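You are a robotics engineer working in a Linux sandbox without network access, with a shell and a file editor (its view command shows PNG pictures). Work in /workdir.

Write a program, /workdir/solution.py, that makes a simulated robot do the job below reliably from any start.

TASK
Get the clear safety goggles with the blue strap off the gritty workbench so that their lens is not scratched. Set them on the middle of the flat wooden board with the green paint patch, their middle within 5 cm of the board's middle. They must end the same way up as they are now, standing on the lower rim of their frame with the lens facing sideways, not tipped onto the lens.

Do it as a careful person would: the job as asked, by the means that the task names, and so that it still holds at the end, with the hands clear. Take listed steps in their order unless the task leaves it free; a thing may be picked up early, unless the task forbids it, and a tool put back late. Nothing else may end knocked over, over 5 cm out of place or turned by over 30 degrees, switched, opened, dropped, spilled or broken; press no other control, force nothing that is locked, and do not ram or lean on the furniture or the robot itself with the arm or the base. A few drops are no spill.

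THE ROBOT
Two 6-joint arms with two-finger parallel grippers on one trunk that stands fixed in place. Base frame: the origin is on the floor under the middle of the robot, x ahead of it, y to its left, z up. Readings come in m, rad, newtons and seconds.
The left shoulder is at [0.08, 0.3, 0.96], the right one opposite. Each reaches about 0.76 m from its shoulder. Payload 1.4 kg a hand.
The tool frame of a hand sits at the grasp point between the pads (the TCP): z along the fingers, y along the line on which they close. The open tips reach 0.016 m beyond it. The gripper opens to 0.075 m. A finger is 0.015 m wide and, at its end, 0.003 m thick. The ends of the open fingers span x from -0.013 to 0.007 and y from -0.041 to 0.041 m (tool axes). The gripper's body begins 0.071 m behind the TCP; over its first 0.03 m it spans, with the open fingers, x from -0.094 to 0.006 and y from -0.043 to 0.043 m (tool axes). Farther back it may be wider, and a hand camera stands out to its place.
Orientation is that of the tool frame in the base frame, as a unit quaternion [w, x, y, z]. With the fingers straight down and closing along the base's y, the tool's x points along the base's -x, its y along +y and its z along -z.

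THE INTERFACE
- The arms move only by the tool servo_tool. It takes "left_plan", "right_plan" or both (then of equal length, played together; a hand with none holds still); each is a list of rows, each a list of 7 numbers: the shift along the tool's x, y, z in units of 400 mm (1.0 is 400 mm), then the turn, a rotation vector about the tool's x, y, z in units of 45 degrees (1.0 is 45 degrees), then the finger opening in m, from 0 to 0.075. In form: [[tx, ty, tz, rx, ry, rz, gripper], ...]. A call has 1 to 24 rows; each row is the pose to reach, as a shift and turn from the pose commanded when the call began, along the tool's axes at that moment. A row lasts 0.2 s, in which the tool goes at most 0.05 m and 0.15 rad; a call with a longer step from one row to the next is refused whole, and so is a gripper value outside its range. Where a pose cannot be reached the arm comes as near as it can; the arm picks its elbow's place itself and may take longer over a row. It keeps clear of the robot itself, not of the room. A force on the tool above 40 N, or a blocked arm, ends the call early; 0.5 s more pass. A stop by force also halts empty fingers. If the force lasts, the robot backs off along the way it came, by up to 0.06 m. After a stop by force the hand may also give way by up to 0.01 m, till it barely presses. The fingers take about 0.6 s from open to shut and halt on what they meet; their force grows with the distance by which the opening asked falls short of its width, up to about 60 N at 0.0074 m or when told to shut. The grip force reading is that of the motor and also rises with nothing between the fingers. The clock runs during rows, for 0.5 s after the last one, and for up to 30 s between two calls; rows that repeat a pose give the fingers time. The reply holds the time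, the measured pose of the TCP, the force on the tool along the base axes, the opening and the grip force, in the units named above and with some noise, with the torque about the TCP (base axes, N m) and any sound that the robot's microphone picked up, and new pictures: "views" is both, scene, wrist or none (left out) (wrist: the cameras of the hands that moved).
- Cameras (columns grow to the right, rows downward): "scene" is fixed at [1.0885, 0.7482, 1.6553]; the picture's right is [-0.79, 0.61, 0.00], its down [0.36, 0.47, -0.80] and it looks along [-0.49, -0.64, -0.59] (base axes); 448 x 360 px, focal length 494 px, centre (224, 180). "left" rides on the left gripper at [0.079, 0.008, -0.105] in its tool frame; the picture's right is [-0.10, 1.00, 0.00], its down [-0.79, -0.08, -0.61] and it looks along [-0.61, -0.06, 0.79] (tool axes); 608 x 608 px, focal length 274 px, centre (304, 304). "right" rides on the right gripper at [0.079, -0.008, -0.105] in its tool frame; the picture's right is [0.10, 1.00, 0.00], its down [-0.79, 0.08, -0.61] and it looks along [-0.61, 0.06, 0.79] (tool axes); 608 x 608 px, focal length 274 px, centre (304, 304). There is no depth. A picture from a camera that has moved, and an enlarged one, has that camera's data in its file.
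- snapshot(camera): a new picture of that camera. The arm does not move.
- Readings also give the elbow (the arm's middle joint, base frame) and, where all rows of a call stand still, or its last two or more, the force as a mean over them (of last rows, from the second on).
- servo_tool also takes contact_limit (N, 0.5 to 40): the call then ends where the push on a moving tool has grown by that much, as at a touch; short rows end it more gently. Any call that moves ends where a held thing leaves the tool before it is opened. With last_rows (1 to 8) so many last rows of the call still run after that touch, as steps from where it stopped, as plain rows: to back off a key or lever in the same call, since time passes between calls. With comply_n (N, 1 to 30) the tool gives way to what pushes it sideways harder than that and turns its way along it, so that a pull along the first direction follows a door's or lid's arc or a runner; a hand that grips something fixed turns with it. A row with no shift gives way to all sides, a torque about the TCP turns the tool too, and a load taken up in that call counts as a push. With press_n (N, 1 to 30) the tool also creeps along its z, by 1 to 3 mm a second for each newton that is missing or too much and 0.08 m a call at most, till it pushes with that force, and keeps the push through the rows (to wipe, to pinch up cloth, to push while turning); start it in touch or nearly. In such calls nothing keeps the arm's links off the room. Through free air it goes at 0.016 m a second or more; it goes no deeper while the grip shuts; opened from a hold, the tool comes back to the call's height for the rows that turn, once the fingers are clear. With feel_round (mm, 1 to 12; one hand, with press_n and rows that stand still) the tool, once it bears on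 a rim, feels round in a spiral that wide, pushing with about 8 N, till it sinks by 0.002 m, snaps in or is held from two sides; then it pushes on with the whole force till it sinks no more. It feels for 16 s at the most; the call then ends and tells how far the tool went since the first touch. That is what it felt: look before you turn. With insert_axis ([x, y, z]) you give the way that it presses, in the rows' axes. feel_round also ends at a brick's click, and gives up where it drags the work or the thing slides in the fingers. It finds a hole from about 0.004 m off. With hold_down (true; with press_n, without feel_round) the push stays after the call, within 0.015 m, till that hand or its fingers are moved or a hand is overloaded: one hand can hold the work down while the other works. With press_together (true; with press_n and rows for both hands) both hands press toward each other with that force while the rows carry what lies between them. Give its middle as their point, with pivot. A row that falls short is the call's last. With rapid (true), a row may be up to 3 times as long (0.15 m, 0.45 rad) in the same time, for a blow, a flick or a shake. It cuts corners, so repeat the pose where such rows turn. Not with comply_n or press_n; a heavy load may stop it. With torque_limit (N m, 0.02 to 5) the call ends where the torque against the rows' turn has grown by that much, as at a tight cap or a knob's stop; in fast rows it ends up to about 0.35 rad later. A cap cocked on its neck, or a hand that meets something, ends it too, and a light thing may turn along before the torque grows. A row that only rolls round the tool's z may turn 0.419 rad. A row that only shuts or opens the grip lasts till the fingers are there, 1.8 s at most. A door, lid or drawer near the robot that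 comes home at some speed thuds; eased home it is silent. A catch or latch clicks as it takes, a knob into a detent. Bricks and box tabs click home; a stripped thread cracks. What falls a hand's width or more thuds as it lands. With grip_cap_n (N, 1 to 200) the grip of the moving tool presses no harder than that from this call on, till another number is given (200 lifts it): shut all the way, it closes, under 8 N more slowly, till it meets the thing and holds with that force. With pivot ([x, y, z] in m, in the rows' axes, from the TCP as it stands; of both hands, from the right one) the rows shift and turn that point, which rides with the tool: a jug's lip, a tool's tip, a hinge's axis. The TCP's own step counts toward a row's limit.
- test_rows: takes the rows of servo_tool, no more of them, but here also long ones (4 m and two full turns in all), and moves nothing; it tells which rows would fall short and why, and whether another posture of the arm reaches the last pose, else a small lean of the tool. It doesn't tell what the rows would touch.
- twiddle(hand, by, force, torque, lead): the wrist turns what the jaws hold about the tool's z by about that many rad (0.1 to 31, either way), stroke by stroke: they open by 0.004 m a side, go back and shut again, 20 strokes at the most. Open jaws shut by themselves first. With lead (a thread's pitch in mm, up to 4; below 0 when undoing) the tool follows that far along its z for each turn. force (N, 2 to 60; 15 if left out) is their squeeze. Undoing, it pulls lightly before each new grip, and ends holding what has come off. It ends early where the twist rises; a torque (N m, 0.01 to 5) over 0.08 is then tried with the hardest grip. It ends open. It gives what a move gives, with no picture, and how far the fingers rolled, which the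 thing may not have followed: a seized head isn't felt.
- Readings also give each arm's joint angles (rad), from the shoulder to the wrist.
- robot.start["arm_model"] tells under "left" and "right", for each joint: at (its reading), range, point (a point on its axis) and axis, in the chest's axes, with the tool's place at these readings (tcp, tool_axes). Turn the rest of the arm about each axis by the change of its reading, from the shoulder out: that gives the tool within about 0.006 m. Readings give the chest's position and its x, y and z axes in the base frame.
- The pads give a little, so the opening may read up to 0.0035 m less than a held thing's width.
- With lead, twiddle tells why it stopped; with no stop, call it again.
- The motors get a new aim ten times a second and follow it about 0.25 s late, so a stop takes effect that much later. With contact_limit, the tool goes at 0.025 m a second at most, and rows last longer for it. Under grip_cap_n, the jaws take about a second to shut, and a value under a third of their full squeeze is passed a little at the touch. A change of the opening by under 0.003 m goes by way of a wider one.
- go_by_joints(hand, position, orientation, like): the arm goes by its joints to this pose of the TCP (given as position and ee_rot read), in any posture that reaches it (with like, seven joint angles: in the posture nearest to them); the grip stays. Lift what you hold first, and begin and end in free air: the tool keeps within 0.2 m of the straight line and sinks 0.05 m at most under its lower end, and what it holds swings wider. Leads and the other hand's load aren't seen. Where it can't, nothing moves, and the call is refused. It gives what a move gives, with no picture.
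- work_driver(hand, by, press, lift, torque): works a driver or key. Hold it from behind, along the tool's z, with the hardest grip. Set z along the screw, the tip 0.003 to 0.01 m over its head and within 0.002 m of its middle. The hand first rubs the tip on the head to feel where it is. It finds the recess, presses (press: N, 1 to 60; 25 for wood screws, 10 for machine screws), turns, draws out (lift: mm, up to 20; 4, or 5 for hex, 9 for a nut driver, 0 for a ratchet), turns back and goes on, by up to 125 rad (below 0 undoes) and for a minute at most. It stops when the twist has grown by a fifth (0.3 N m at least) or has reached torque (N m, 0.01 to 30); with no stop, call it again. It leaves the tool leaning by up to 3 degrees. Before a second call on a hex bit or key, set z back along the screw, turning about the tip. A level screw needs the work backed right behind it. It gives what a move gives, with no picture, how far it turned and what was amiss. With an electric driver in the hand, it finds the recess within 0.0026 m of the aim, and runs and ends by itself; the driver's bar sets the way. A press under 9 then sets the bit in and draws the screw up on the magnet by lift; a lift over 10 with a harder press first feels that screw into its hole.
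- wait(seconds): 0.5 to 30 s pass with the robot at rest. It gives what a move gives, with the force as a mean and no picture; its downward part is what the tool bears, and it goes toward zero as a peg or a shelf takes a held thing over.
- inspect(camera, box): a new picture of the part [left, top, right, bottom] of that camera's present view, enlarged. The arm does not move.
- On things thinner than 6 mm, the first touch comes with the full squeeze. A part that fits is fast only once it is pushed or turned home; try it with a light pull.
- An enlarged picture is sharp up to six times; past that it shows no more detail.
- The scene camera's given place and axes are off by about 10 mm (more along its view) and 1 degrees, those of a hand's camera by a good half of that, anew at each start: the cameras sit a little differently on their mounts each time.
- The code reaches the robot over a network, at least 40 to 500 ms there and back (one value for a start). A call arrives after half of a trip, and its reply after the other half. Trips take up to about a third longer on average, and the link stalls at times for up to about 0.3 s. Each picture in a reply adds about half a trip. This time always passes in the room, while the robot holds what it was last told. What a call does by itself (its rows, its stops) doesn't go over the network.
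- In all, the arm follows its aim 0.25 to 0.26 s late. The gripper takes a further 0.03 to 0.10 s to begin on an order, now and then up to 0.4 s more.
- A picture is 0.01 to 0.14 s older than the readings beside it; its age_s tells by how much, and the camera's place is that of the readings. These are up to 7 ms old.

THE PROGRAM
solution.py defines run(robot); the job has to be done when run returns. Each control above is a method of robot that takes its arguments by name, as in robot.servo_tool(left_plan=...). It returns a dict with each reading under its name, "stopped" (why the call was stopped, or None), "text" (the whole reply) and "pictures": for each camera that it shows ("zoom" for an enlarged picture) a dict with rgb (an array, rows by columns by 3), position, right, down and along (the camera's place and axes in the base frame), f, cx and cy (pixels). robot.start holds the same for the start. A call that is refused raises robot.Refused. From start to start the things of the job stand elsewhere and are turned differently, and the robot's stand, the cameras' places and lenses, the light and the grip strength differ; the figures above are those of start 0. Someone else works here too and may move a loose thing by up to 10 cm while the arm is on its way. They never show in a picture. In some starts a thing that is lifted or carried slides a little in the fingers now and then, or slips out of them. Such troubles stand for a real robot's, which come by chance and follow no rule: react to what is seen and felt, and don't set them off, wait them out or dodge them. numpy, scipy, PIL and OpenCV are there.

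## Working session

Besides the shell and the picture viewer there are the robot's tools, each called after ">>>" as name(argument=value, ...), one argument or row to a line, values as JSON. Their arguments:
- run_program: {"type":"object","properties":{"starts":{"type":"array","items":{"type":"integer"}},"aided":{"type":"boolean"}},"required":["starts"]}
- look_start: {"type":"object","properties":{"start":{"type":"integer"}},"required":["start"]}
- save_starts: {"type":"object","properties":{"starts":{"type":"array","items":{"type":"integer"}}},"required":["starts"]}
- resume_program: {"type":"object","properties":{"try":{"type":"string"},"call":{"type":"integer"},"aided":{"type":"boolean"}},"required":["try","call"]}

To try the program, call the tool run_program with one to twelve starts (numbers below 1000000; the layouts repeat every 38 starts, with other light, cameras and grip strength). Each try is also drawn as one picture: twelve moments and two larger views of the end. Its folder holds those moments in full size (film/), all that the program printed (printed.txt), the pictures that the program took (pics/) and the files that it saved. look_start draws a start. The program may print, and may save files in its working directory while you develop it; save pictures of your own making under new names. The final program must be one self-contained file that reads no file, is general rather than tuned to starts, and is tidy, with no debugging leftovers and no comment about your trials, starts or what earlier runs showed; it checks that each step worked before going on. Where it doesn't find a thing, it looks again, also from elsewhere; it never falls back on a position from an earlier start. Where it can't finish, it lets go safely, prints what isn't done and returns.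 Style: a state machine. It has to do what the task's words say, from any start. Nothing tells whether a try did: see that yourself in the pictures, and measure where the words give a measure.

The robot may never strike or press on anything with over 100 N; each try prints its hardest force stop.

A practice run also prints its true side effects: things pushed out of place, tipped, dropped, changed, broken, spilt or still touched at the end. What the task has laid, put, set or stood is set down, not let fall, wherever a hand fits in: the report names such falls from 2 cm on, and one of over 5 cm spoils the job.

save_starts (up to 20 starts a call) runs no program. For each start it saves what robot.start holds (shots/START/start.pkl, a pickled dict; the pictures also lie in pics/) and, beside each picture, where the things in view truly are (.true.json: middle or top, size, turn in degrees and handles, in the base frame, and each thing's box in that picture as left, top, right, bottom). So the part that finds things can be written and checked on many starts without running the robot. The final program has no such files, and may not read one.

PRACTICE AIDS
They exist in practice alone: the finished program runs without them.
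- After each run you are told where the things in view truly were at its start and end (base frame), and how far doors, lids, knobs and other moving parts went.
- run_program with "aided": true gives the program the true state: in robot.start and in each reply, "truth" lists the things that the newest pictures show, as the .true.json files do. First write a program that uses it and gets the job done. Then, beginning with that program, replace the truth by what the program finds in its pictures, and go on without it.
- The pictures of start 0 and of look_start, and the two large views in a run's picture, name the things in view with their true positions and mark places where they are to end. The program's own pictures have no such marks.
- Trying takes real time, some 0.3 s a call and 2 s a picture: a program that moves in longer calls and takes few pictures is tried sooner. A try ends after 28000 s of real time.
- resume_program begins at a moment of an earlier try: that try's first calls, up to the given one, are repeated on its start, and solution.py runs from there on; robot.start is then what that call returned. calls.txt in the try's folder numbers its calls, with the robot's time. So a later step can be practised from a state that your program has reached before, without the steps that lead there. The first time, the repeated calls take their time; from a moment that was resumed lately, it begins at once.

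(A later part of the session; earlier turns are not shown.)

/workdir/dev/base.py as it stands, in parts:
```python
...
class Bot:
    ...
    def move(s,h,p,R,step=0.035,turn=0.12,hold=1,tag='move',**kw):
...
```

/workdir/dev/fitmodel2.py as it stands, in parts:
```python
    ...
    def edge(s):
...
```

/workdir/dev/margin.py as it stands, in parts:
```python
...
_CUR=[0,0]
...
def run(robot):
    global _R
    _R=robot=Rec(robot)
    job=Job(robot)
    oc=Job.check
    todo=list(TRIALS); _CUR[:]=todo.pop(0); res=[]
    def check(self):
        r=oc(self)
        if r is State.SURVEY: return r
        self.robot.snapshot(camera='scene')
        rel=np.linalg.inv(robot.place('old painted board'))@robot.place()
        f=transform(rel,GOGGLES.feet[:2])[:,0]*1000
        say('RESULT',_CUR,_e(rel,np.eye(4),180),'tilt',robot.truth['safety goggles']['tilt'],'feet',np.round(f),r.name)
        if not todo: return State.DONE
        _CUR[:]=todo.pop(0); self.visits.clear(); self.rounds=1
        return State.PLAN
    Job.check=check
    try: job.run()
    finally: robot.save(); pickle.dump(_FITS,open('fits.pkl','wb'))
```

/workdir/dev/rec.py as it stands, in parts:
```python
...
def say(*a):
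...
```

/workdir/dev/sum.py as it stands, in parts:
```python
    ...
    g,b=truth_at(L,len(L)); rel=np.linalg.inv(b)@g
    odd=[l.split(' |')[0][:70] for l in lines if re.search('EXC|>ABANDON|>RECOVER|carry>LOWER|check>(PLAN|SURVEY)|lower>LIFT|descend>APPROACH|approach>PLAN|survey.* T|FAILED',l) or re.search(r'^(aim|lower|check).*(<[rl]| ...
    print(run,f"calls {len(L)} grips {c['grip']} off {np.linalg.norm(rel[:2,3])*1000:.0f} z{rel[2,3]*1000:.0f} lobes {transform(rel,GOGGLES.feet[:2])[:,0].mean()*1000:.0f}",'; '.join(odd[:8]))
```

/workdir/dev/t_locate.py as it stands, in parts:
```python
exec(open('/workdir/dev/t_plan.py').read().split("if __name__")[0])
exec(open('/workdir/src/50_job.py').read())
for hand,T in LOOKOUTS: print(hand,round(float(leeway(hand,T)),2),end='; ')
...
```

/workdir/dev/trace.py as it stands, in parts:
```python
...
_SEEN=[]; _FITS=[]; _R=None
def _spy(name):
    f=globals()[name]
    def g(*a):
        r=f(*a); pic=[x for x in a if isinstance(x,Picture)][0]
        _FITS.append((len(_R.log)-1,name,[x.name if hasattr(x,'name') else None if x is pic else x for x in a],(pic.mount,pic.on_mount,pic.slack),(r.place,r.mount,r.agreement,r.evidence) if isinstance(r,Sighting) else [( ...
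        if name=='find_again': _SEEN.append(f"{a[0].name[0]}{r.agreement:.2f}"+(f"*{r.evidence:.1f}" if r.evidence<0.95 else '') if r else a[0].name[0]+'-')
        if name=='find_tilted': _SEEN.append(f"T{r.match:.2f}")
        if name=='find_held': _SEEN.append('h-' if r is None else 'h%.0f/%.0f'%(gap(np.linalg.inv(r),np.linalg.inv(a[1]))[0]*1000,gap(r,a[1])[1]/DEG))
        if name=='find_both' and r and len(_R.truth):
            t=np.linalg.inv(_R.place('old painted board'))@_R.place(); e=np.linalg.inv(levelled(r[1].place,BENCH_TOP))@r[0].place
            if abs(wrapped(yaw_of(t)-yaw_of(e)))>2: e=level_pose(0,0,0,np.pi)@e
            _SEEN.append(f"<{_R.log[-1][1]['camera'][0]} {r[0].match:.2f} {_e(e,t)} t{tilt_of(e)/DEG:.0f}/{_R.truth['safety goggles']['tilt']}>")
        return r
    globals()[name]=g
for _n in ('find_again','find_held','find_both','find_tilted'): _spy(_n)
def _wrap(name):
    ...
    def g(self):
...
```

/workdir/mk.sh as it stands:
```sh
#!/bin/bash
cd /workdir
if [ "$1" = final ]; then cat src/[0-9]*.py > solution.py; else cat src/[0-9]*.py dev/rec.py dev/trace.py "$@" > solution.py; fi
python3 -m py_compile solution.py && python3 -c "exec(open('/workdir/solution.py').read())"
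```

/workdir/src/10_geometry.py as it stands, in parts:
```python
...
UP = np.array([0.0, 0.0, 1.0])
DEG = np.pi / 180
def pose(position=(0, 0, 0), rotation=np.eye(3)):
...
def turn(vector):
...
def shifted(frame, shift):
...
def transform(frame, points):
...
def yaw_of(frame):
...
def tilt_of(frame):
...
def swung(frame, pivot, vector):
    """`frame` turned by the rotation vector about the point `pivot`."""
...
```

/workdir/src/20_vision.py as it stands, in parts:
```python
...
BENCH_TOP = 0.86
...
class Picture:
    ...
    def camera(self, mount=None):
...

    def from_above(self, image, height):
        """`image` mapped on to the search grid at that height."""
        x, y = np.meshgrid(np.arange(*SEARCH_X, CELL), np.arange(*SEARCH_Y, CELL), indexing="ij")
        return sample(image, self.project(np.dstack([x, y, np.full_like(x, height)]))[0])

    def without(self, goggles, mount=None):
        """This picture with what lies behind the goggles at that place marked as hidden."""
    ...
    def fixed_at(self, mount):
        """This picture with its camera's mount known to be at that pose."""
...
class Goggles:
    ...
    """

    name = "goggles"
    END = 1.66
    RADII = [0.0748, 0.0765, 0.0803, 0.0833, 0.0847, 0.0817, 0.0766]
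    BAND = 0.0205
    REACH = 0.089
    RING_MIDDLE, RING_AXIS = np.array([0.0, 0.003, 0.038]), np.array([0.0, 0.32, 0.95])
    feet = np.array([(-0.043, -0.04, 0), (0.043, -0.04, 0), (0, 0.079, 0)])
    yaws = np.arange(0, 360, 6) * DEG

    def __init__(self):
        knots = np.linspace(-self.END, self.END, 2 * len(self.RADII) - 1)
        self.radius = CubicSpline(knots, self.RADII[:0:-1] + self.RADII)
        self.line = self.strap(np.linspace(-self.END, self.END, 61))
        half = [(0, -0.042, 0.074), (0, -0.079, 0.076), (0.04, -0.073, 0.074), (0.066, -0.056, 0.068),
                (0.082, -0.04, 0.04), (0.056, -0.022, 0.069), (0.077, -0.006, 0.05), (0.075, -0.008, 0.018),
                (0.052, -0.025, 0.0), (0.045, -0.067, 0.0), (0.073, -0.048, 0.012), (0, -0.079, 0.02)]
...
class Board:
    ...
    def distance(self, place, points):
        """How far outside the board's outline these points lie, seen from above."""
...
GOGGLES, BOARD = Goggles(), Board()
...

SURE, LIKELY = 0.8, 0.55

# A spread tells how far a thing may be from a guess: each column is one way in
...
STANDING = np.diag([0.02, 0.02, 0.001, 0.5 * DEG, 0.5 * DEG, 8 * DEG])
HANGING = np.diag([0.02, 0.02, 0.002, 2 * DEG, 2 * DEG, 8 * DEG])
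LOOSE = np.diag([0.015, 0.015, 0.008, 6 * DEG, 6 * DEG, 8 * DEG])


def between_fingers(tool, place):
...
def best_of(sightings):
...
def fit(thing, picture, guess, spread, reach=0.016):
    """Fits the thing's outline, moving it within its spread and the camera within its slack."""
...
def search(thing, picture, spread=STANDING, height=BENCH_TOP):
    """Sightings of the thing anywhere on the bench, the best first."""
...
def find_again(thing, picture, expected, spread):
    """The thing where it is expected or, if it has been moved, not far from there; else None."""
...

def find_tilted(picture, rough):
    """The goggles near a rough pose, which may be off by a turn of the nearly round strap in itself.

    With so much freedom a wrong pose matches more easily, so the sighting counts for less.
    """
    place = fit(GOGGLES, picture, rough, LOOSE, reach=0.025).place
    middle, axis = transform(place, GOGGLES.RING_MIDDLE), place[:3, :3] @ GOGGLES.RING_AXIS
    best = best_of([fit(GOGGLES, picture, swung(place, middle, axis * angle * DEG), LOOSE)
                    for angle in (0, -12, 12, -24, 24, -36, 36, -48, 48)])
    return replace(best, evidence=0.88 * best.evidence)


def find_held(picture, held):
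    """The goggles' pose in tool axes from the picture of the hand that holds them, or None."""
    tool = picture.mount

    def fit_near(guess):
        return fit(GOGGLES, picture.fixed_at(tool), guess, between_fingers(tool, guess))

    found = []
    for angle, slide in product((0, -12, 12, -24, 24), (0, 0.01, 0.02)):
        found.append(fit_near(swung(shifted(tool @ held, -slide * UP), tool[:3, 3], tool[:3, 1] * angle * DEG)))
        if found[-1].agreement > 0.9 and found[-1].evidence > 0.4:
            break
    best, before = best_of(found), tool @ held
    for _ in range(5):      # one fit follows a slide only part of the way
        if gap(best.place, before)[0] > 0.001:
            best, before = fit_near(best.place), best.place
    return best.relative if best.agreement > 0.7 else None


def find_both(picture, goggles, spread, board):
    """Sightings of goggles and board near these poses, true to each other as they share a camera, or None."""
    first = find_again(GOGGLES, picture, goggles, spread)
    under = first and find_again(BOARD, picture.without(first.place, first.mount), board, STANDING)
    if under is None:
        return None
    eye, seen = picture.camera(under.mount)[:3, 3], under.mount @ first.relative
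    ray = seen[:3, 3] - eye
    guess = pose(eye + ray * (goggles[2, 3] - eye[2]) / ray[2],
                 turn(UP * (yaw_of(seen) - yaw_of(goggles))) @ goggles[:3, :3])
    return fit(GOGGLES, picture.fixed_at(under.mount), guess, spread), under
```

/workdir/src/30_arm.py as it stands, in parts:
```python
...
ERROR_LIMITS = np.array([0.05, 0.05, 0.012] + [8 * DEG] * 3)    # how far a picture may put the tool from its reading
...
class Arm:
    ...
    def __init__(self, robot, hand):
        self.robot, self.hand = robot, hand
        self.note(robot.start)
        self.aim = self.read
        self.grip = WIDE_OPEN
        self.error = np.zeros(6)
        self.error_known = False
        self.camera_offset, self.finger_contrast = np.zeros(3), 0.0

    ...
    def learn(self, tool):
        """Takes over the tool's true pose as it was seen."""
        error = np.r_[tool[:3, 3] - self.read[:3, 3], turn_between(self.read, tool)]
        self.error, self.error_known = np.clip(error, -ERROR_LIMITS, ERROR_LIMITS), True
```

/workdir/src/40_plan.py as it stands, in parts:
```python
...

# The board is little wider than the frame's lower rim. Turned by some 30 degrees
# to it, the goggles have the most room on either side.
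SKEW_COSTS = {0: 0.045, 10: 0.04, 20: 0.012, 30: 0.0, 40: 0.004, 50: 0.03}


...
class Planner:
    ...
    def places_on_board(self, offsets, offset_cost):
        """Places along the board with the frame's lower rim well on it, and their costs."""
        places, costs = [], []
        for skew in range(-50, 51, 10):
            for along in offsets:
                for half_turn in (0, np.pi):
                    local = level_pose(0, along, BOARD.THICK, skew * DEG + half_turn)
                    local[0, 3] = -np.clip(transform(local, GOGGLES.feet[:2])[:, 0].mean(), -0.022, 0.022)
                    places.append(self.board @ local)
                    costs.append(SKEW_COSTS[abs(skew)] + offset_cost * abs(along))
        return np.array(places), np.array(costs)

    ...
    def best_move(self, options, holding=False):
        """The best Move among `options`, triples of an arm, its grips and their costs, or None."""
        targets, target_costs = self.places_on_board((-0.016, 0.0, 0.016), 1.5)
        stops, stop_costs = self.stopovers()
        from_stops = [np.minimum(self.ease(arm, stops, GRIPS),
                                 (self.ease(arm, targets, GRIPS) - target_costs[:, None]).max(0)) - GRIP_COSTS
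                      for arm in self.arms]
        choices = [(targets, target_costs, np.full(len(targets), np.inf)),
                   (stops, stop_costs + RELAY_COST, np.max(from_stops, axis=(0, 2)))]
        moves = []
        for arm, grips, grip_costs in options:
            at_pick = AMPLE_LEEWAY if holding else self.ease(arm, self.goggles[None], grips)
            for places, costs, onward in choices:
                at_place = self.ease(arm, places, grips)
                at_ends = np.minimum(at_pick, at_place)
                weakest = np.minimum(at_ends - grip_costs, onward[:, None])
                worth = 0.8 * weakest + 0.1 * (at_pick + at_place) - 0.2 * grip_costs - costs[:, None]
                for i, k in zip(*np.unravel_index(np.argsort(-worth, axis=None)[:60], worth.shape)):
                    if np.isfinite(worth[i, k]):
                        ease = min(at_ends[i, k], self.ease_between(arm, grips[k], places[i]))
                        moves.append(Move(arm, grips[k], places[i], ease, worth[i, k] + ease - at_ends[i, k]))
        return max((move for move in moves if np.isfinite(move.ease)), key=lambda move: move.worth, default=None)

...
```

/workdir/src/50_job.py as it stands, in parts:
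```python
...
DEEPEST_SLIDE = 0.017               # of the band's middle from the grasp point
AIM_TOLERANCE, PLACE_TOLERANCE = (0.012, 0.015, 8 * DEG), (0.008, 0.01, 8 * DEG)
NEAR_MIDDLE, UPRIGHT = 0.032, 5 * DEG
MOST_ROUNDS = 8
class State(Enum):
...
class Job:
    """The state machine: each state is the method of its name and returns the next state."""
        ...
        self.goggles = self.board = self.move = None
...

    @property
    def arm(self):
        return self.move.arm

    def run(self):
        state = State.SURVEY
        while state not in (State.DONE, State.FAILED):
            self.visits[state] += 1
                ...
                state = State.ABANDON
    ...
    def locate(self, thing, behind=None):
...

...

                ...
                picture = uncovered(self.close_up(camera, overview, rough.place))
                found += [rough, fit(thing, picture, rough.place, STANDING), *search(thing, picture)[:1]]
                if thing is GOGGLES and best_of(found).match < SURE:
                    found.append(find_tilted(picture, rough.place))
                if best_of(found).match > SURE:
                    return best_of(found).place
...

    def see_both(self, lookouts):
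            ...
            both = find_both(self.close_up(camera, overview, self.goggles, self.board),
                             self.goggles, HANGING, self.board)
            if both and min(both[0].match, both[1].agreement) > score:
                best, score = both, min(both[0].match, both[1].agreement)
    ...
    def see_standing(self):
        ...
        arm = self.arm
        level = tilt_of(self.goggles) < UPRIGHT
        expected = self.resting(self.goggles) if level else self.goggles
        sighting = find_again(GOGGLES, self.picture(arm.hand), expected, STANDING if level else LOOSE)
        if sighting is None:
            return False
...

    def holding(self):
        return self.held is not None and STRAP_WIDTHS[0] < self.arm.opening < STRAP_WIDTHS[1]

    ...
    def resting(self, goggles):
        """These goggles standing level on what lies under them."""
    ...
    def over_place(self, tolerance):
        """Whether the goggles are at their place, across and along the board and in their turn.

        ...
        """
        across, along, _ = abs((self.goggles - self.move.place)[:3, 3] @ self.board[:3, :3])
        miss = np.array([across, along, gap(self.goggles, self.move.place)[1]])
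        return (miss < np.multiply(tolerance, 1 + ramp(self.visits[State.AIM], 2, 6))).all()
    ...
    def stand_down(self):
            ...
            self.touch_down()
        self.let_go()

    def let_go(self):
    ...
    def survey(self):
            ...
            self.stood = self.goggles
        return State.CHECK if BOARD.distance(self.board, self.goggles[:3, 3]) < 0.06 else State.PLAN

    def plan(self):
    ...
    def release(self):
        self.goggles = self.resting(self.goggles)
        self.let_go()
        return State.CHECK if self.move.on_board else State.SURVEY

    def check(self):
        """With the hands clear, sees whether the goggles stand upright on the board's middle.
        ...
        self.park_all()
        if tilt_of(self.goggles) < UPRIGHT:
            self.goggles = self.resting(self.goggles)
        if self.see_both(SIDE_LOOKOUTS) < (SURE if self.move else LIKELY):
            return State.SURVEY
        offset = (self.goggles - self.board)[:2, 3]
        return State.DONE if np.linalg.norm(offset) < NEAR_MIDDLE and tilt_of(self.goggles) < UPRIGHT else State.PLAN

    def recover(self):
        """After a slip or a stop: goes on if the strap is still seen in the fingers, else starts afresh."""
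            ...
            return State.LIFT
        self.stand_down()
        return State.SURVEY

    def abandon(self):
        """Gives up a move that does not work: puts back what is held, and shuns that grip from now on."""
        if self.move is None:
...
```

```bash
cd /workdir && python3 - <<'E'
def edit(p,pairs):
    s=open(p).read()
    for old,new in pairs:
        assert s.count(old)==1,(p,old,s.count(old))
        s=s.replace(old,new)
    open(p,'w').write(s)
s=open('/workdir/src/20_vision.py').read()
old_tilted=s[s.index("def find_tilted(picture, rough):"):s.index("def find_held(picture, held):")]
old_both=s[s.index("def find_both(picture, goggles, spread, board):"):]
edit('/workdir/src/20_vision.py',[
("""    def from_above(self, image, height):""",
'''    def at_height(self, place, height):
        """The pose moved along its line of sight to that height."""
        ray = (place - self.camera())[:3, 3]
        return shifted(place, ray * (height - place[2, 3]) / ray[2])

    def from_above(self, image, height):'''),
("SURE, LIKELY = 0.8, 0.55\n","CERTAIN, SURE, LIKELY = 0.9, 0.8, 0.55\n"),
("""    @property
    def relative(self):
        return np.linalg.inv(self.mount) @ self.place
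""","""    @property
    def relative(self):
        return np.linalg.inv(self.mount) @ self.place

    def discounted(self, factor):
        return replace(self, evidence=factor * self.evidence)
"""),
(old_tilted,'''def or_leaning(picture, level):
    """This sighting of the goggles, or a better one in which they lean on the board's edge.

    The strap is nearly round, so a lean looks much like a turn, and turns of the
    strap in itself are tried. With so much freedom a wrong pose matches more
    easily, so such a sighting counts for less.
    """
    if level.match > CERTAIN:
        return level
    place = fit(GOGGLES, picture, picture.at_height(level.place, LEANING_HEIGHT), LOOSE, reach=0.025).place
    middle, axis = transform(place, GOGGLES.RING_MIDDLE), place[:3, :3] @ GOGGLES.RING_AXIS
    leaning = best_of([fit(GOGGLES, picture, swung(place, middle, axis * angle * DEG), LOOSE)
                       for angle in (0, -12, 12, -24, 24, -36, 36, -48, 48)])
    return best_of([level, leaning.discounted(0.88)])


'''),
(old_both,'''def find_both(picture, goggles, board, held):
    """Sightings of goggles and board near these poses, true to each other as they share a camera, or None."""
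    first = find_again(GOGGLES, picture, goggles, HANGING)
    under = first and find_again(BOARD, picture.without(first.place, first.mount), board, STANDING)
    if under is None:
        return None
    picture = picture.fixed_at(under.mount)
    seen = picture.at_height(under.mount @ first.relative, goggles[2, 3])
    guess = pose(seen[:3, 3], turn(UP * (yaw_of(seen) - yaw_of(goggles))) @ goggles[:3, :3])
    over = fit(GOGGLES, picture, guess, HANGING)
    return over if held else or_leaning(picture, over), under
'''),
("""LOOSE = np.diag([0.015, 0.015, 0.008, 6 * DEG, 6 * DEG, 8 * DEG])
""","""LOOSE = np.diag([0.015, 0.015, 0.008, 6 * DEG, 6 * DEG, 8 * DEG])
LEANING_HEIGHT = BENCH_TOP + 0.7 * BOARD.THICK
"""),
])
edit('/workdir/src/30_arm.py',[
("""        self.error = np.zeros(6)
        self.error_known = False
""","""        self.forget()
"""),
("""        self.error, self.error_known = np.clip(error, -ERROR_LIMITS, ERROR_LIMITS), True
""","""        self.error, self.error_known = np.clip(error, -ERROR_LIMITS, ERROR_LIMITS), True

    def forget(self):
        self.error, self.error_known = np.zeros(6), False
"""),
])
edit('/workdir/src/40_plan.py',[
("""# The board is little wider than the frame's lower rim. Turned by some 30 degrees
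# to it, the goggles have the most room on either side.
SKEW_COSTS = {0: 0.045, 10: 0.04, 20: 0.012, 30: 0.0, 40: 0.004, 50: 0.03}
""","""# The board is little wider than the frame's lower rim. The more the goggles are
# turned to it (degrees), the farther off its middle they stand if the rim is to have room.
SKEW_COSTS = {0: 0.004, 10: 0.0, 20: 0.006, 30: 0.022, 40: 0.036, 50: 0.05}
MOST_OFF_MIDDLE = 0.014
"""),
("""                    local[0, 3] = -np.clip(transform(local, GOGGLES.feet[:2])[:, 0].mean(), -0.022, 0.022)
""","""                    local[0, 3] = -np.clip(transform(local, GOGGLES.rim)[0], -MOST_OFF_MIDDLE, MOST_OFF_MIDDLE)
"""),
("self.places_on_board((-0.016, 0.0, 0.016), 1.5)","self.places_on_board((-0.012, 0.0, 0.012), 1.5)"),
])
edit('/workdir/src/20_vision.py',[
("""    feet = np.array([(-0.043, -0.04, 0), (0.043, -0.04, 0), (0, 0.079, 0)])
""","""    feet = np.array([(-0.043, -0.04, 0), (0.043, -0.04, 0), (0, 0.079, 0)])     # the rim's two lobes and the strap
    rim = feet[:2].mean(0)
"""),
])
edit('/workdir/src/50_job.py',[
("""                found += [rough, fit(thing, picture, rough.place, STANDING), *search(thing, picture)[:1]]
                if thing is GOGGLES and best_of(found).match < SURE:
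                    found.append(find_tilted(picture, rough.place))
""","""                close = best_of([fit(thing, picture, rough.place, STANDING), *search(thing, picture)[:1]])
                found += [rough.discounted(0.75), or_leaning(picture, close) if thing is GOGGLES else close]
"""),
("""                             self.goggles, HANGING, self.board)
""","""                             self.goggles, self.board, held=self.held is not None)
"""),
("""        across, along, _ = abs((self.goggles - self.move.place)[:3, 3] @ self.board[:3, :3])
""","""        off = transform(self.goggles, GOGGLES.rim) - transform(self.move.place, GOGGLES.rim)
        across, along, _ = abs(off @ self.board[:3, :3])
"""),
('''"""Whether the goggles are at their place, across and along the board and in their turn.''','''"""Whether the goggles' rim is at its place, across and along the board and in its turn.'''),
("AIM_TOLERANCE, PLACE_TOLERANCE = (0.012, 0.015, 8 * DEG), (0.008, 0.01, 8 * DEG)","AIM_TOLERANCE, PLACE_TOLERANCE = (0.012, 0.015, 8 * DEG), (0.006, 0.009, 8 * DEG)"),
("""        return State.CHECK if BOARD.distance(self.board, self.goggles[:3, 3]) < 0.06 else State.PLAN
""","""        near_board = BOARD.distance(self.board, self.goggles[:3, 3]) < 0.06
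        return State.CHECK if near_board and self.upright() else State.PLAN
"""),
("""        level = tilt_of(self.goggles) < UPRIGHT
        expected = self.resting(self.goggles) if level else self.goggles
        sighting = find_again(GOGGLES, self.picture(arm.hand), expected, STANDING if level else LOOSE)
""","""        expected, spread = (self.resting(self.goggles), STANDING) if self.upright() else (self.goggles, LOOSE)
        sighting = find_again(GOGGLES, self.picture(arm.hand), expected, spread)
"""),
("""    def holding(self):
""","""    def upright(self):
        return tilt_of(self.goggles) < UPRIGHT

    def holding(self):
"""),
("""        if tilt_of(self.goggles) < UPRIGHT:
            self.goggles = self.resting(self.goggles)
        if self.see_both""","""        self.goggles = self.resting(self.goggles)
        if self.see_both"""),
("< NEAR_MIDDLE and tilt_of(self.goggles) < UPRIGHT else","< NEAR_MIDDLE and self.upright() else"),
("""        self.stand_down()
        return State.SURVEY

    def finish""","""        self.stand_down()
        self.arm.forget()
        return State.SURVEY

    def finish"""),
("NEAR_MIDDLE, UPRIGHT = 0.032, 5 * DEG","NEAR_MIDDLE, UPRIGHT = 0.028, 5 * DEG"),
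("""        self.goggles = self.resting(self.goggles)
        self.let_go()
""","""        self.let_go()
"""),
])
edit('/workdir/dev/trace.py',[
("""if name=='find_tilted': _SEEN.append(f"T{r.match:.2f}")""","""if name=='or_leaning' and a[1].match<=CERTAIN: _SEEN.append(f"T{a[1].match:.2f}>{r.match:.2f}")"""),
("'find_both','find_tilted'","'find_both','or_leaning'"),
("""    def g(*a):
        r=f(*a); pic""","""    def g(*a,**k):
        r=f(*a,**k); pic"""),
("[x.name if hasattr(x,'name') else None if x is pic else x for x in a]","[x.name if hasattr(x,'name') else None if x is pic else x.place if isinstance(x,Sighting) else x for x in a]"),
])
p='/workdir/dev/margin.py'
s=open(p).read()
import re
s=re.sub(r"TRIALS=\[.*\]\n","TRIALS=[(30,-9),(10,7),(0,22),(10,7),(50,-10),(0,0),(0,-22),(20,13),(20,-12),(10,7)]\n",s,1)
s=s.replace("        if r is State.SURVEY: return r\n","        if r is State.SURVEY: self.visits.clear(); return r\n")
s=s.replace("""    Job.check=check
""","""    Job.check=check
    osv=Job.survey
    def survey(self):
        r=osv(self)
        if r is State.PLAN and not self.upright() and _CUR[1] not in (0,7,13) and todo:
            say('RESULT',_CUR,'leaning by survey'); _CUR[:]=todo.pop(0); self.rounds=1
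        return r
    Job.survey=survey
""")
open(p,'w').write(s)
E
./mk.sh dev/margin.py; grep -n "def release" -A4 src/50_job.py
```

```text
377:    def release(self):
378-        self.let_go()
379-        return State.CHECK if self.move.on_board else State.SURVEY
380-
381-    def check(self):<stdin>:157: DeprecationWarning: 'count' is passed as positional argument
```

>>> run_program(
  starts=[204,205,206],
  aided=true,
)

```text
start 204: the program ran to its end; ended at 472 s after 403 calls; force stops 0; side effects: none; picture: runs/021_start204/film.png
truly, at the start (base frame, m): safety goggles middle [0.531, -0.193, 0.897], turned 33.0 degrees; old painted board middle [0.533, 0.166, 0.87], turned 14.0 degrees; oilstone middle [0.702, 0.28, 0.876], turned -90.0 degrees; pine block middle [0.705, -0.235, 0.895], turned -90.0 degrees; nail middle [0.705, -0.18, 0.946], slid to 0.0 (shut 0.0, open 0.029); mortar lump middle [0.664, -0.586, 0.865], turned 10.0 degrees; sanding block middle [0.795, -0.305, 0.875], turned -88.0 degrees; left screw thread middle [0.705, 0.045, 0.91], slid to -0.0075 (shut -0.008, open 0.0); left screw middle [0.705, 0.045, 0.917], turned to -1080.0 degrees (shut -1080.0, open 0.0); right screw middle [0.705, -0.035, 0.909], turned to 0.0 degrees (shut -1080.0, open 0.0); wedge carton middle [0.771, 0.493, 0.918], turned -111.0 degrees; beech block with a brass plate middle [0.705, 0.005, 0.883], turned -90.0 degrees; oil can middle [0.55, -0.27, 0.533], turned 70.0 degrees; chalked brick middle [0.78, -0.52, 0.9], turned -90.0 degrees; brick cutting tray middle [0.78, -0.52, 0.882], turned -90.0 degrees
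truly, at the end (base frame, m): safety goggles middle [0.543, 0.171, 0.917], turned 7.0 degrees; old painted board middle [0.536, 0.168, 0.87], turned 15.0 degrees; mortar lump middle [0.663, -0.415, 0.865], turned -40.0 degrees
truly, parts that move: nail slides from 0 (shut) to 29 (open) mm: 0 at the start, 0 to 0 on the way, 0 at the end; left screw thread slides from -8 (shut) to 0 (open) mm: -7.5 at the start, -7.5 to -7.5 on the way, -7.5 at the end; left screw turns from -1080 (shut) to 0 (open) degrees: -1080 at the start, -1080 to -1080 on the way, -1080 at the end; right screw turns from -1080 (shut) to 0 (open) degrees: 0 at the start, 0 to 0 on the way, 0 at the end; vice screw bar turns from 0 (shut) to 200 (open) degrees: 0 at the start, 0 to 0 on the way, 0 at the end; vice jaw slides from 0 (shut) to 80 (open) mm: 0 at the start, 0 to 0 on the way, 0 at the end
Done: the goggles stand on the middle of the board.

start 205: the program ran to its end; ended at 436 s after 355 calls; force stops 0; side effects: none; picture: runs/021_start205/film.png
truly, at the start (base frame, m): safety goggles middle [0.418, -0.139, 0.897], turned 14.0 degrees; old painted board middle [0.383, 0.132, 0.87], turned 136.0 degrees; pine block middle [0.605, -0.285, 0.895], turned -90.0 degrees; oilstone middle [0.602, 0.23, 0.876], turned -90.0 degrees; mortar lump middle [0.563, -0.465, 0.865], turned -40.0 degrees; paring chisel middle [0.685, 0.21, 0.87], turned 84.0 degrees; right screw middle [0.605, -0.085, 0.909], turned to 0.0 degrees (shut -1080.0, open 0.0); wedge carton middle [0.671, 0.443, 0.918], turned -111.0 degrees; beech block with a brass plate middle [0.605, -0.045, 0.883], turned -90.0 degrees; left screw thread middle [0.605, -0.005, 0.91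], slid to -0.0075 (shut -0.008, open 0.0); left screw middle [0.605, -0.005, 0.917], turned to -1080.0 degrees (shut -1080.0, open 0.0); marked pine rail middle [0.765, 0.2, 0.88], turned -90.0 degrees; chalked brick middle [0.68, -0.57, 0.9], turned -90.0 degrees; brick cutting tray middle [0.68, -0.57, 0.882], turned -90.0 degrees; steel flat bar middle [0.705, -0.045, 0.865], turned -90.0 degrees
truly, at the end (base frame, m): safety goggles middle [0.386, 0.131, 0.917], turned 146.0 degrees; old painted board middle [0.38, 0.135, 0.87], turned 137.0 degrees; tool tub middle [0.334, 0.7, 0.902], turned -90.0 degrees; mortar lump middle [0.563, -0.465, 0.865], turned -40.0 degrees; mortar lump middle [0.582, -0.403, 0.864], turned -90.0 degrees; pine block middle [0.605, -0.285, 0.895], turned -90.0 degrees; vice screw bar middle [0.228, -0.83, 0.906], turned to 0.0 degrees (shut 0.0, open 200.0); vice jaw middle [0.303, -0.83, 0.93], slid to 0.0 (shut 0.0, open 0.08)
truly, parts that move: right screw turns from -1080 (shut) to 0 (open) degrees: 0 at the start, 0 to 0 on the way, 0 at the end; left screw thread slides from -8 (shut) to 0 (open) mm: -7.5 at the start, -7.5 to -7.5 on the way, -7.5 at the end; left screw turns from -1080 (shut) to 0 (open) degrees: -1080 at the start, -1080 to -1080 on the way, -1080 at the end; nail slides from 0 (shut) to 29 (open) mm: 0 at the start, 0 to 0 on the way, 0 at the end; vice jaw slides from 0 (shut) to 80 (open) mm: 0 at the start, 0 to 0 on the way, 0 at the end; vice screw bar turns from 0 (shut) to 200 (open) degrees: 0 at the start, 0 to 0 on the way, 0 at the end
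Done: the goggles stand on the middle of the board.

start 206: the program ran to its end; ended at 463 s after 336 calls; force stops 0; side effects: none; picture: runs/021_start206/film.png
truly, at the start (base frame, m): safety goggles middle [0.425, -0.14, 0.897], turned 58.0 degrees; old painted board middle [0.504, 0.126, 0.87], turned 174.0 degrees; oilstone middle [0.652, 0.28, 0.876], turned -90.0 degrees; pine block middle [0.655, -0.235, 0.895], turned -90.0 degrees; paring chisel middle [0.735, 0.26, 0.87], turned 84.0 degrees; big screwdriver middle [0.355, 0.642, 0.896], turned -172.0 degrees; left screw thread middle [0.655, 0.045, 0.91], slid to -0.0075 (shut -0.008, open 0.0); left screw middle [0.655, 0.045, 0.917], turned to -1080.0 degrees (shut -1080.0, open 0.0); right screw middle [0.655, -0.035, 0.909], turned to 0.0 degrees (shut -1080.0, open 0.0); wedge carton middle [0.721, 0.493, 0.918], turned -111.0 degrees; beech block with a brass plate middle [0.655, 0.005, 0.883], turned -90.0 degrees; chalked brick middle [0.73, -0.52, 0.9], turned -90.0 degrees; brick cutting tray middle [0.73, -0.52, 0.882], turned -90.0 degrees; wide chisel middle [0.385, 0.696, 0.882], turned 178.0 degrees; burred cold chisel middle [0.802, -0.25, 0.87], turned -95.0 degrees; oak chisel middle [0.388, 0.716, 0.901], turned 21.0 degrees
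truly, at the end (base frame, m): safety goggles middle [0.495, 0.128, 0.917], turned 166.0 degrees; old painted board middle [0.505, 0.126, 0.87], turned 173.0 degrees; big screwdriver middle [0.355, 0.642, 0.896], turned -172.0 degrees; wide chisel middle [0.385, 0.696, 0.882], turned 178.0 degrees; ash tool handle middle [0.263, 0.732, 0.896], turned -78.0 degrees; oak chisel middle [0.388, 0.716, 0.901], turned 21.0 degrees; vice jaw middle [0.353, -0.78, 0.93], slid to 0.0 (shut 0.0, open 0.08); dark chisel middle [0.233, 0.763, 0.871], turned -85.0 degrees; stubby screwdriver middle [0.291, 0.768, 0.886], turned 97.0 degrees; orange pliers middle [0.411, 0.744, 0.899], turned -155.0 degrees; tool tub middle [0.384, 0.75, 0.902], turned -90.0 degrees; long-nose pliers middle [0.366, 0.77, 0.881], turned -146.0 degrees; mortar lump middle [0.613, -0.415, 0.865], turned -40.0 degrees; rusty bolster middle [0.412, 0.776, 0.906], turned 178.0 degrees; mortise chisel middle [0.46, 0.75, 0.888], turned -162.0 degrees; mortar lump middle [0.614, -0.586, 0.865], turned 10.0 degrees
truly, parts that move: left screw thread slides from -8 (shut) to 0 (open) mm: -7.5 at the start, -7.5 to -7.5 on the way, -7.5 at the end; left screw turns from -1080 (shut) to 0 (open) degrees: -1080 at the start, -1080 to -1080 on the way, -1080 at the end; right screw turns from -1080 (shut) to 0 (open) degrees: 0 at the start, 0 to 0 on the way, 0 at the end; vice screw bar turns from 0 (shut) to 200 (open) degrees: 0 at the start, 0 to 0 on the way, 0 at the end; vice jaw slides from 0 (shut) to 80 (open) mm: 0 at the start, 0 to 0 on the way, 0 at the end; nail slides from 0 (shut) to 29 (open) mm: 0 at the start, 0 to 0 on the way, 0 at the end
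Done: the goggles stand on the middle of the board.
```

```bash
cd /workdir && for r in runs/021*; do echo $r; grep -h -E "RESULT|^lower>|^check|^survey|EXC|>RECOVER|ABANDON|descend>APP|approach>PLAN" $r/out.txt | sed -e 's/lower>\([A-Z]*\).* rel/        \1 at /' -e 's/ rel.*//' -e 's/ feet.*\]//' | cut -c1-200; done
```

```text
runs/021_start204
survey>PLAN c8  | g[ 1 -1  0] 0d t0/1 z0 b[-11   4   0] 1d
        RELEASE at [ -51 -229    3] 6d lobes-47
survey>PLAN c44  | g[-2  0  0] -0d t0/1 z0 b[-11   4   0] 1d
approach>PLAN c46 g0.98 | g[-10   3   0] 4d t0/1 z0 err[-1.3 -4.2 -0.5]
approach>PLAN c48 g0.99 | g[-1  6  0] -1d t0/1 z0 err[-1.2 -4.8 -0.4]
        RELEASE at [-12   0  20] -29d lobes-32
check>PLAN c90 g0.56 b1.00 T0.53>0.86 <s 0.86 [13 -1  5] -0d t15/16> | g[1 6 5] 1d t15/16 z18
RESULT [30, -9] [-31  10  18] -25d tilt 16 PLAN
        RELEASE at [-12   2  24] 11d lobes-4
check>DONE c119 g0.99 b0.99 <s 0.99 [ 0 -1  1] -1d t1/1> | g[-11   2   1] 0d t1/1 z20
RESULT [10, 7] [-9  4 20] 11d tilt 1 DONE
        RELEASE at [24  0 22] 3d lobes26
check>PLAN c155 g0.56 b0.99 T0.56>0.83 <s 0.83 [-9  1  3] -1d t17/16> | g[-20   3   3] 0d t17/16 z17
RESULT [0, 22] [37  2 17] 12d tilt 16 PLAN
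        RELEASE at [ 9  1 22] -9d lobes3
check>DONE c186 g0.99 b1.00 <s 0.99 [ 1 -1  1] -2d t1/1> | g[-11   3   1] -1d t1/1 z20
RESULT [10, 7] [ 9  1 20] -8d tilt 1 DONE
        RELEASE at [-11   4  23] -49d lobes-42
check>PLAN c224 g0.68 b0.93 T0.67>0.67 <s 0.67 [-9 16  2] -90d t1/16> g0.83 b0.64*0.9 T0.84>0.87 <r 0.87 [23  9 -5] 2d t13/16> g0.55 b1.00 T0.53>0.87 <l 0.87 [4 3 4] 1d t15/16> 9s | g[  2 -13   4] -1d
RESULT [50, -10] [-29   9  18] -49d tilt 16 PLAN
        RELEASE at [-1  5 23] 2d lobes1
check>DONE c263 g0.99 b1.00 <s 0.99 [ 1 -1  1] -2d t1/1> | g[-10   2   1] -1d t1/1 z20
RESULT [0, 0] [ 0  5 20] 2d tilt 1 DONE
        RELEASE at [-23  -1  21] 1d lobes-22
check>PLAN c295 g0.55 b0.93 T0.55>0.86 <s 0.86 [12  2  4] 1d t15/15> | g[-1  7  4] 2d t15/15 z17
RESULT [0, -22] [-45  -7  17] -10d tilt 15 PLAN
approach>PLAN c298 g0.99 | g[ 1  8 -6] -1d t14/15 z17 err[ 2.3 -4.4 -1.8]
        RELEASE at [-13   0  22] 20d lobes0
check>DONE c333 g0.99 b0.99 <s 0.99 [ 0 -2  1] -1d t1/1> | g[-11   2   1] 0d t1/1 z20
RESULT [20, 13] [-13   1  20] 20d tilt 1 DONE
        RELEASE at [11  3 22] 20d lobes25
check>PLAN c371 g0.62 b1.00 T0.63>0.82 <s 0.82 [-9  0  3] -1d t18/16> | g[-20   2   3] 1d t18/16 z18
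RESULT [20, -12] [39  1 18] 19d tilt 16 PLAN
        RELEASE at [ 8  1 21] -8d lobes2
check>DONE c402 g0.99 b1.00 <s 0.99 [ 1 -1  1] -2d t1/1> | g[-11   3   1] -1d t1/1 z20
RESULT [10, 7] [ 8  1 20] -8d tilt 1 DONE
runs/021_start205
survey>PLAN c8  | g[21 -7  0] -0d t0/1 z0 b[18 -5  0] -1d
        RELEASE at [-6  2 22] -30d lobes-26
check>PLAN c47 g- g1.00 b1.00 T0.74>0.88 <r 0.88 [11  2  4] -0d t12/16> | g[15 -6  4] 5d t12/16 z18
RESULT [30, -9] [-33  14  18] -23d tilt 16 PLAN
        RELEASE at [11 -2 21] -10d lobes4
check>DONE c80 g0.97 b0.97 <s 0.98 [-1  0  1] -1d t0/1> | g[15 -4  1] -1d t0/1 z20
RESULT [10, 7] [11 -2 20] -10d tilt 1 DONE
        RELEASE at [23 -1 21] 0d lobes23
check>PLAN c113 g- g0.71 b1.00*0.9 T0.74>0.88 <r 0.88 [-9  2 -2] -1d t16/15> | g[ 20 -21  -2] 2d t16/15 z17
RESULT [0, 22] [45 -6 17] 10d tilt 15 PLAN
        RELEASE at [ 6  2 21] -10d lobes-1
check>DONE c147 g0.97 b0.98 <s 0.97 [-1 -1  0] -1d t0/1> | g[17 -5  0] -2d t0/1 z20
RESULT [10, 7] [ 6  2 20] -10d tilt 1 DONE
        RELEASE at [-13  -3  21] -46d lobes-42
check>PLAN c182 g0.66 b0.92 T0.65>0.82 <s 0.82 [12 -3 -1] -3d t16/16> | g[10  5 -1] -4d t16/16 z18
RESULT [50, -10] [-31   1  18] -45d tilt 16 PLAN
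        RELEASE at [-1  1 20] 0d lobes-1
check>DONE c217 g0.96 b0.98 <s 0.96 [-1  0  1] -1d t0/1> | g[17 -5  1] -1d t0/1 z20
RESULT [0, 0] [-1  1 20] 0d tilt 1 DONE
        RELEASE at [-23   1  20] 0d lobes-23
check>PLAN c250 g- g1.00 b1.00 T0.69>0.88 <r 0.88 [6 7 6] 1d t14/15> | g[15 -2  6] 5d t14/15 z17
RESULT [0, -22] [-42  -1  17] -8d tilt 15 PLAN
        RELEASE at [16  0 20] -20d lobes3
check>DONE c288 g0.98 b1.00 <s 0.98 [-1  0  1] -2d t0/1> | g[17 -5  1] -2d t0/1 z20
RESULT [20, 13] [16  0 20] -20d tilt 1 DONE
        RELEASE at [11  0 24] 21d lobes26
check>PLAN c321 g0.58 b0.94 T0.58>0.58 <s 0.58 [16 16  2] 105d t0/16> g0.69 b1.00*0.9 T0.73>0.88 <r 0.88 [-9  4 -1] -1d t16/16> | g[ 26 -20  -1] 2d t16/16 z18
RESULT [20, -12] [36  1 18] 17d tilt 16 PLAN
        RELEASE at [-7 -1 24] 10d lobes-0
check>DONE c354 g0.95 b0.98 <s 0.95 [-1 -1  0] -0d t1/1> | g[17 -4  0] -1d t1/1 z20
RESULT [10, 7] [-7 -1 20] 9d tilt 1 DONE
runs/021_start206
survey>PLAN c8  | g[-17   1   0] -3d t0/1 z0 b[-12   4   0] -0d
approach>PLAN c10 g1.00 | g[ -7 -18   0] -5d t0/1 z0 err[ 1.5  3.1 -1.9]
        RELEASE at [-12  -3  23] -31d lobes-32
check>PLAN c55 g0.62 b1.00 T0.62>0.80 <s 0.80 [ 8  0 -2] -0d t12/12> g0.90 b0.97 T0.82>0.88 <r 0.88 [10  5  1] 1d t12/12> | g[-21  10   1] 1d t12/12 z18
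RESULT [30, -9] [-27   5  18] -22d tilt 12 PLAN
        RELEASE at [ 6  0 21] -8d lobes1
check>DONE c91 g0.92 b0.99 <s 0.93 [-1  0  0] -2d t1/1> | g[-14   6   0] -3d t1/1 z20
RESULT [10, 7] [ 6  1 20] -8d tilt 1 DONE
        RELEASE at [21  0 23] 3d lobes23
check>PLAN c121 g0.75 b0.99 T0.77>0.85 <s 0.85 [-6 -1 -5] -0d t13/15> | g[-7  7 -5] -1d t13/15 z17
RESULT [0, 22] [41 -5 17] 12d tilt 15 PLAN
        RELEASE at [ 7  1 21] -8d lobes1
check>DONE c148 g0.91 b0.99 <s 0.91 [-1  0  0] -2d t1/1> | g[-14   6   0] -2d t1/1 z20
RESULT [10, 7] [ 7  1 20] -8d tilt 1 DONE
        RELEASE at [-10  -1  21] -50d lobes-41
check>PLAN c181 g- g0.66 b1.00 T0.65>0.88 <r 0.88 [10 -4 -2] 1d t16/15> | g[-20  19  -2] 1d t16/15 z18
RESULT [50, -10] [-22   1  18] -49d tilt 15 PLAN
        RELEASE at [ 0 -3 22] 4d lobes3
check>DONE c212 g0.91 b0.99 <s 0.92 [0 1 0] -3d t1/1> | g[-15   5   0] -3d t1/1 z20
RESULT [0, 0] [-1 -3 20] 4d tilt 1 DONE
        RELEASE at [-23  -4  21] 4d lobes-20
check>DONE c243 g0.89 b0.98 T0.89>0.89 <s 0.89 [1 2 1] -4d t2/4> | g[-13  -4   1] -4d t2/4 z19
RESULT [0, -22] [-26  -6  19] 1d tilt 4 DONE
        RELEASE at [14 -3 22] -18d lobes1
check>DONE c278 g0.92 b1.00 <s 0.92 [1 0 0] -1d t1/1> | g[-13   5   0] -1d t1/1 z20
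RESULT [20, 13] [15 -3 20] -18d tilt 1 DONE
        RELEASE at [-12  -1  20] -19d lobes-25
check>PLAN c306 g0.58 b1.00 T0.61>0.80 <s 0.80 [10  0 -5] -1d t13/14> | g[-23   1  -5] -1d t13/14 z18
RESULT [20, -12] [-28   1  18] -22d tilt 14 PLAN
        RELEASE at [ 9 -1 23] -7d lobes4
check>DONE c335 g0.90 b0.99 <s 0.91 [-1  1  0] -3d t1/1> | g[-13   5   0] -3d t1/1 z20
RESULT [10, 7] [10 -1 20] -7d tilt 1 DONE
```

```bash
cd /workdir && python3 - <<'E'
p='/workdir/src/50_job.py'
s=open(p).read()
old=s[s.index("        offset = (self.goggles - self.board)[:2, 3]"):s.index("    def recover(self):")]
new='''        off_middle = np.linalg.norm((self.goggles - self.board)[:2, 3])
        overhang = BOARD.distance(self.board, transform(self.goggles, GOGGLES.feet[:2])).max()
        return State.DONE if self.upright() and off_middle < NEAR_MIDDLE and overhang < 0.002 else State.PLAN

'''
s=s.replace(old,new)
open(p,'w').write(s)
p='/workdir/dev/sum.py'
s=open(p).read()
s=s.replace("survey.* T|","survey.* T|check.* T|")
s=s.replace("""lobes {transform(rel,GOGGLES.feet[:2])[:,0].mean()*1000:.0f}\"""","""foot {abs(transform(rel,GOGGLES.feet[:2])[:,0]).max()*1000:.0f} skew {(yaw_of(rel)/DEG+90)%180-90:.0f}\"""")
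open(p,'w').write(s)
E
./mk.sh
```

```text
(no output)
```

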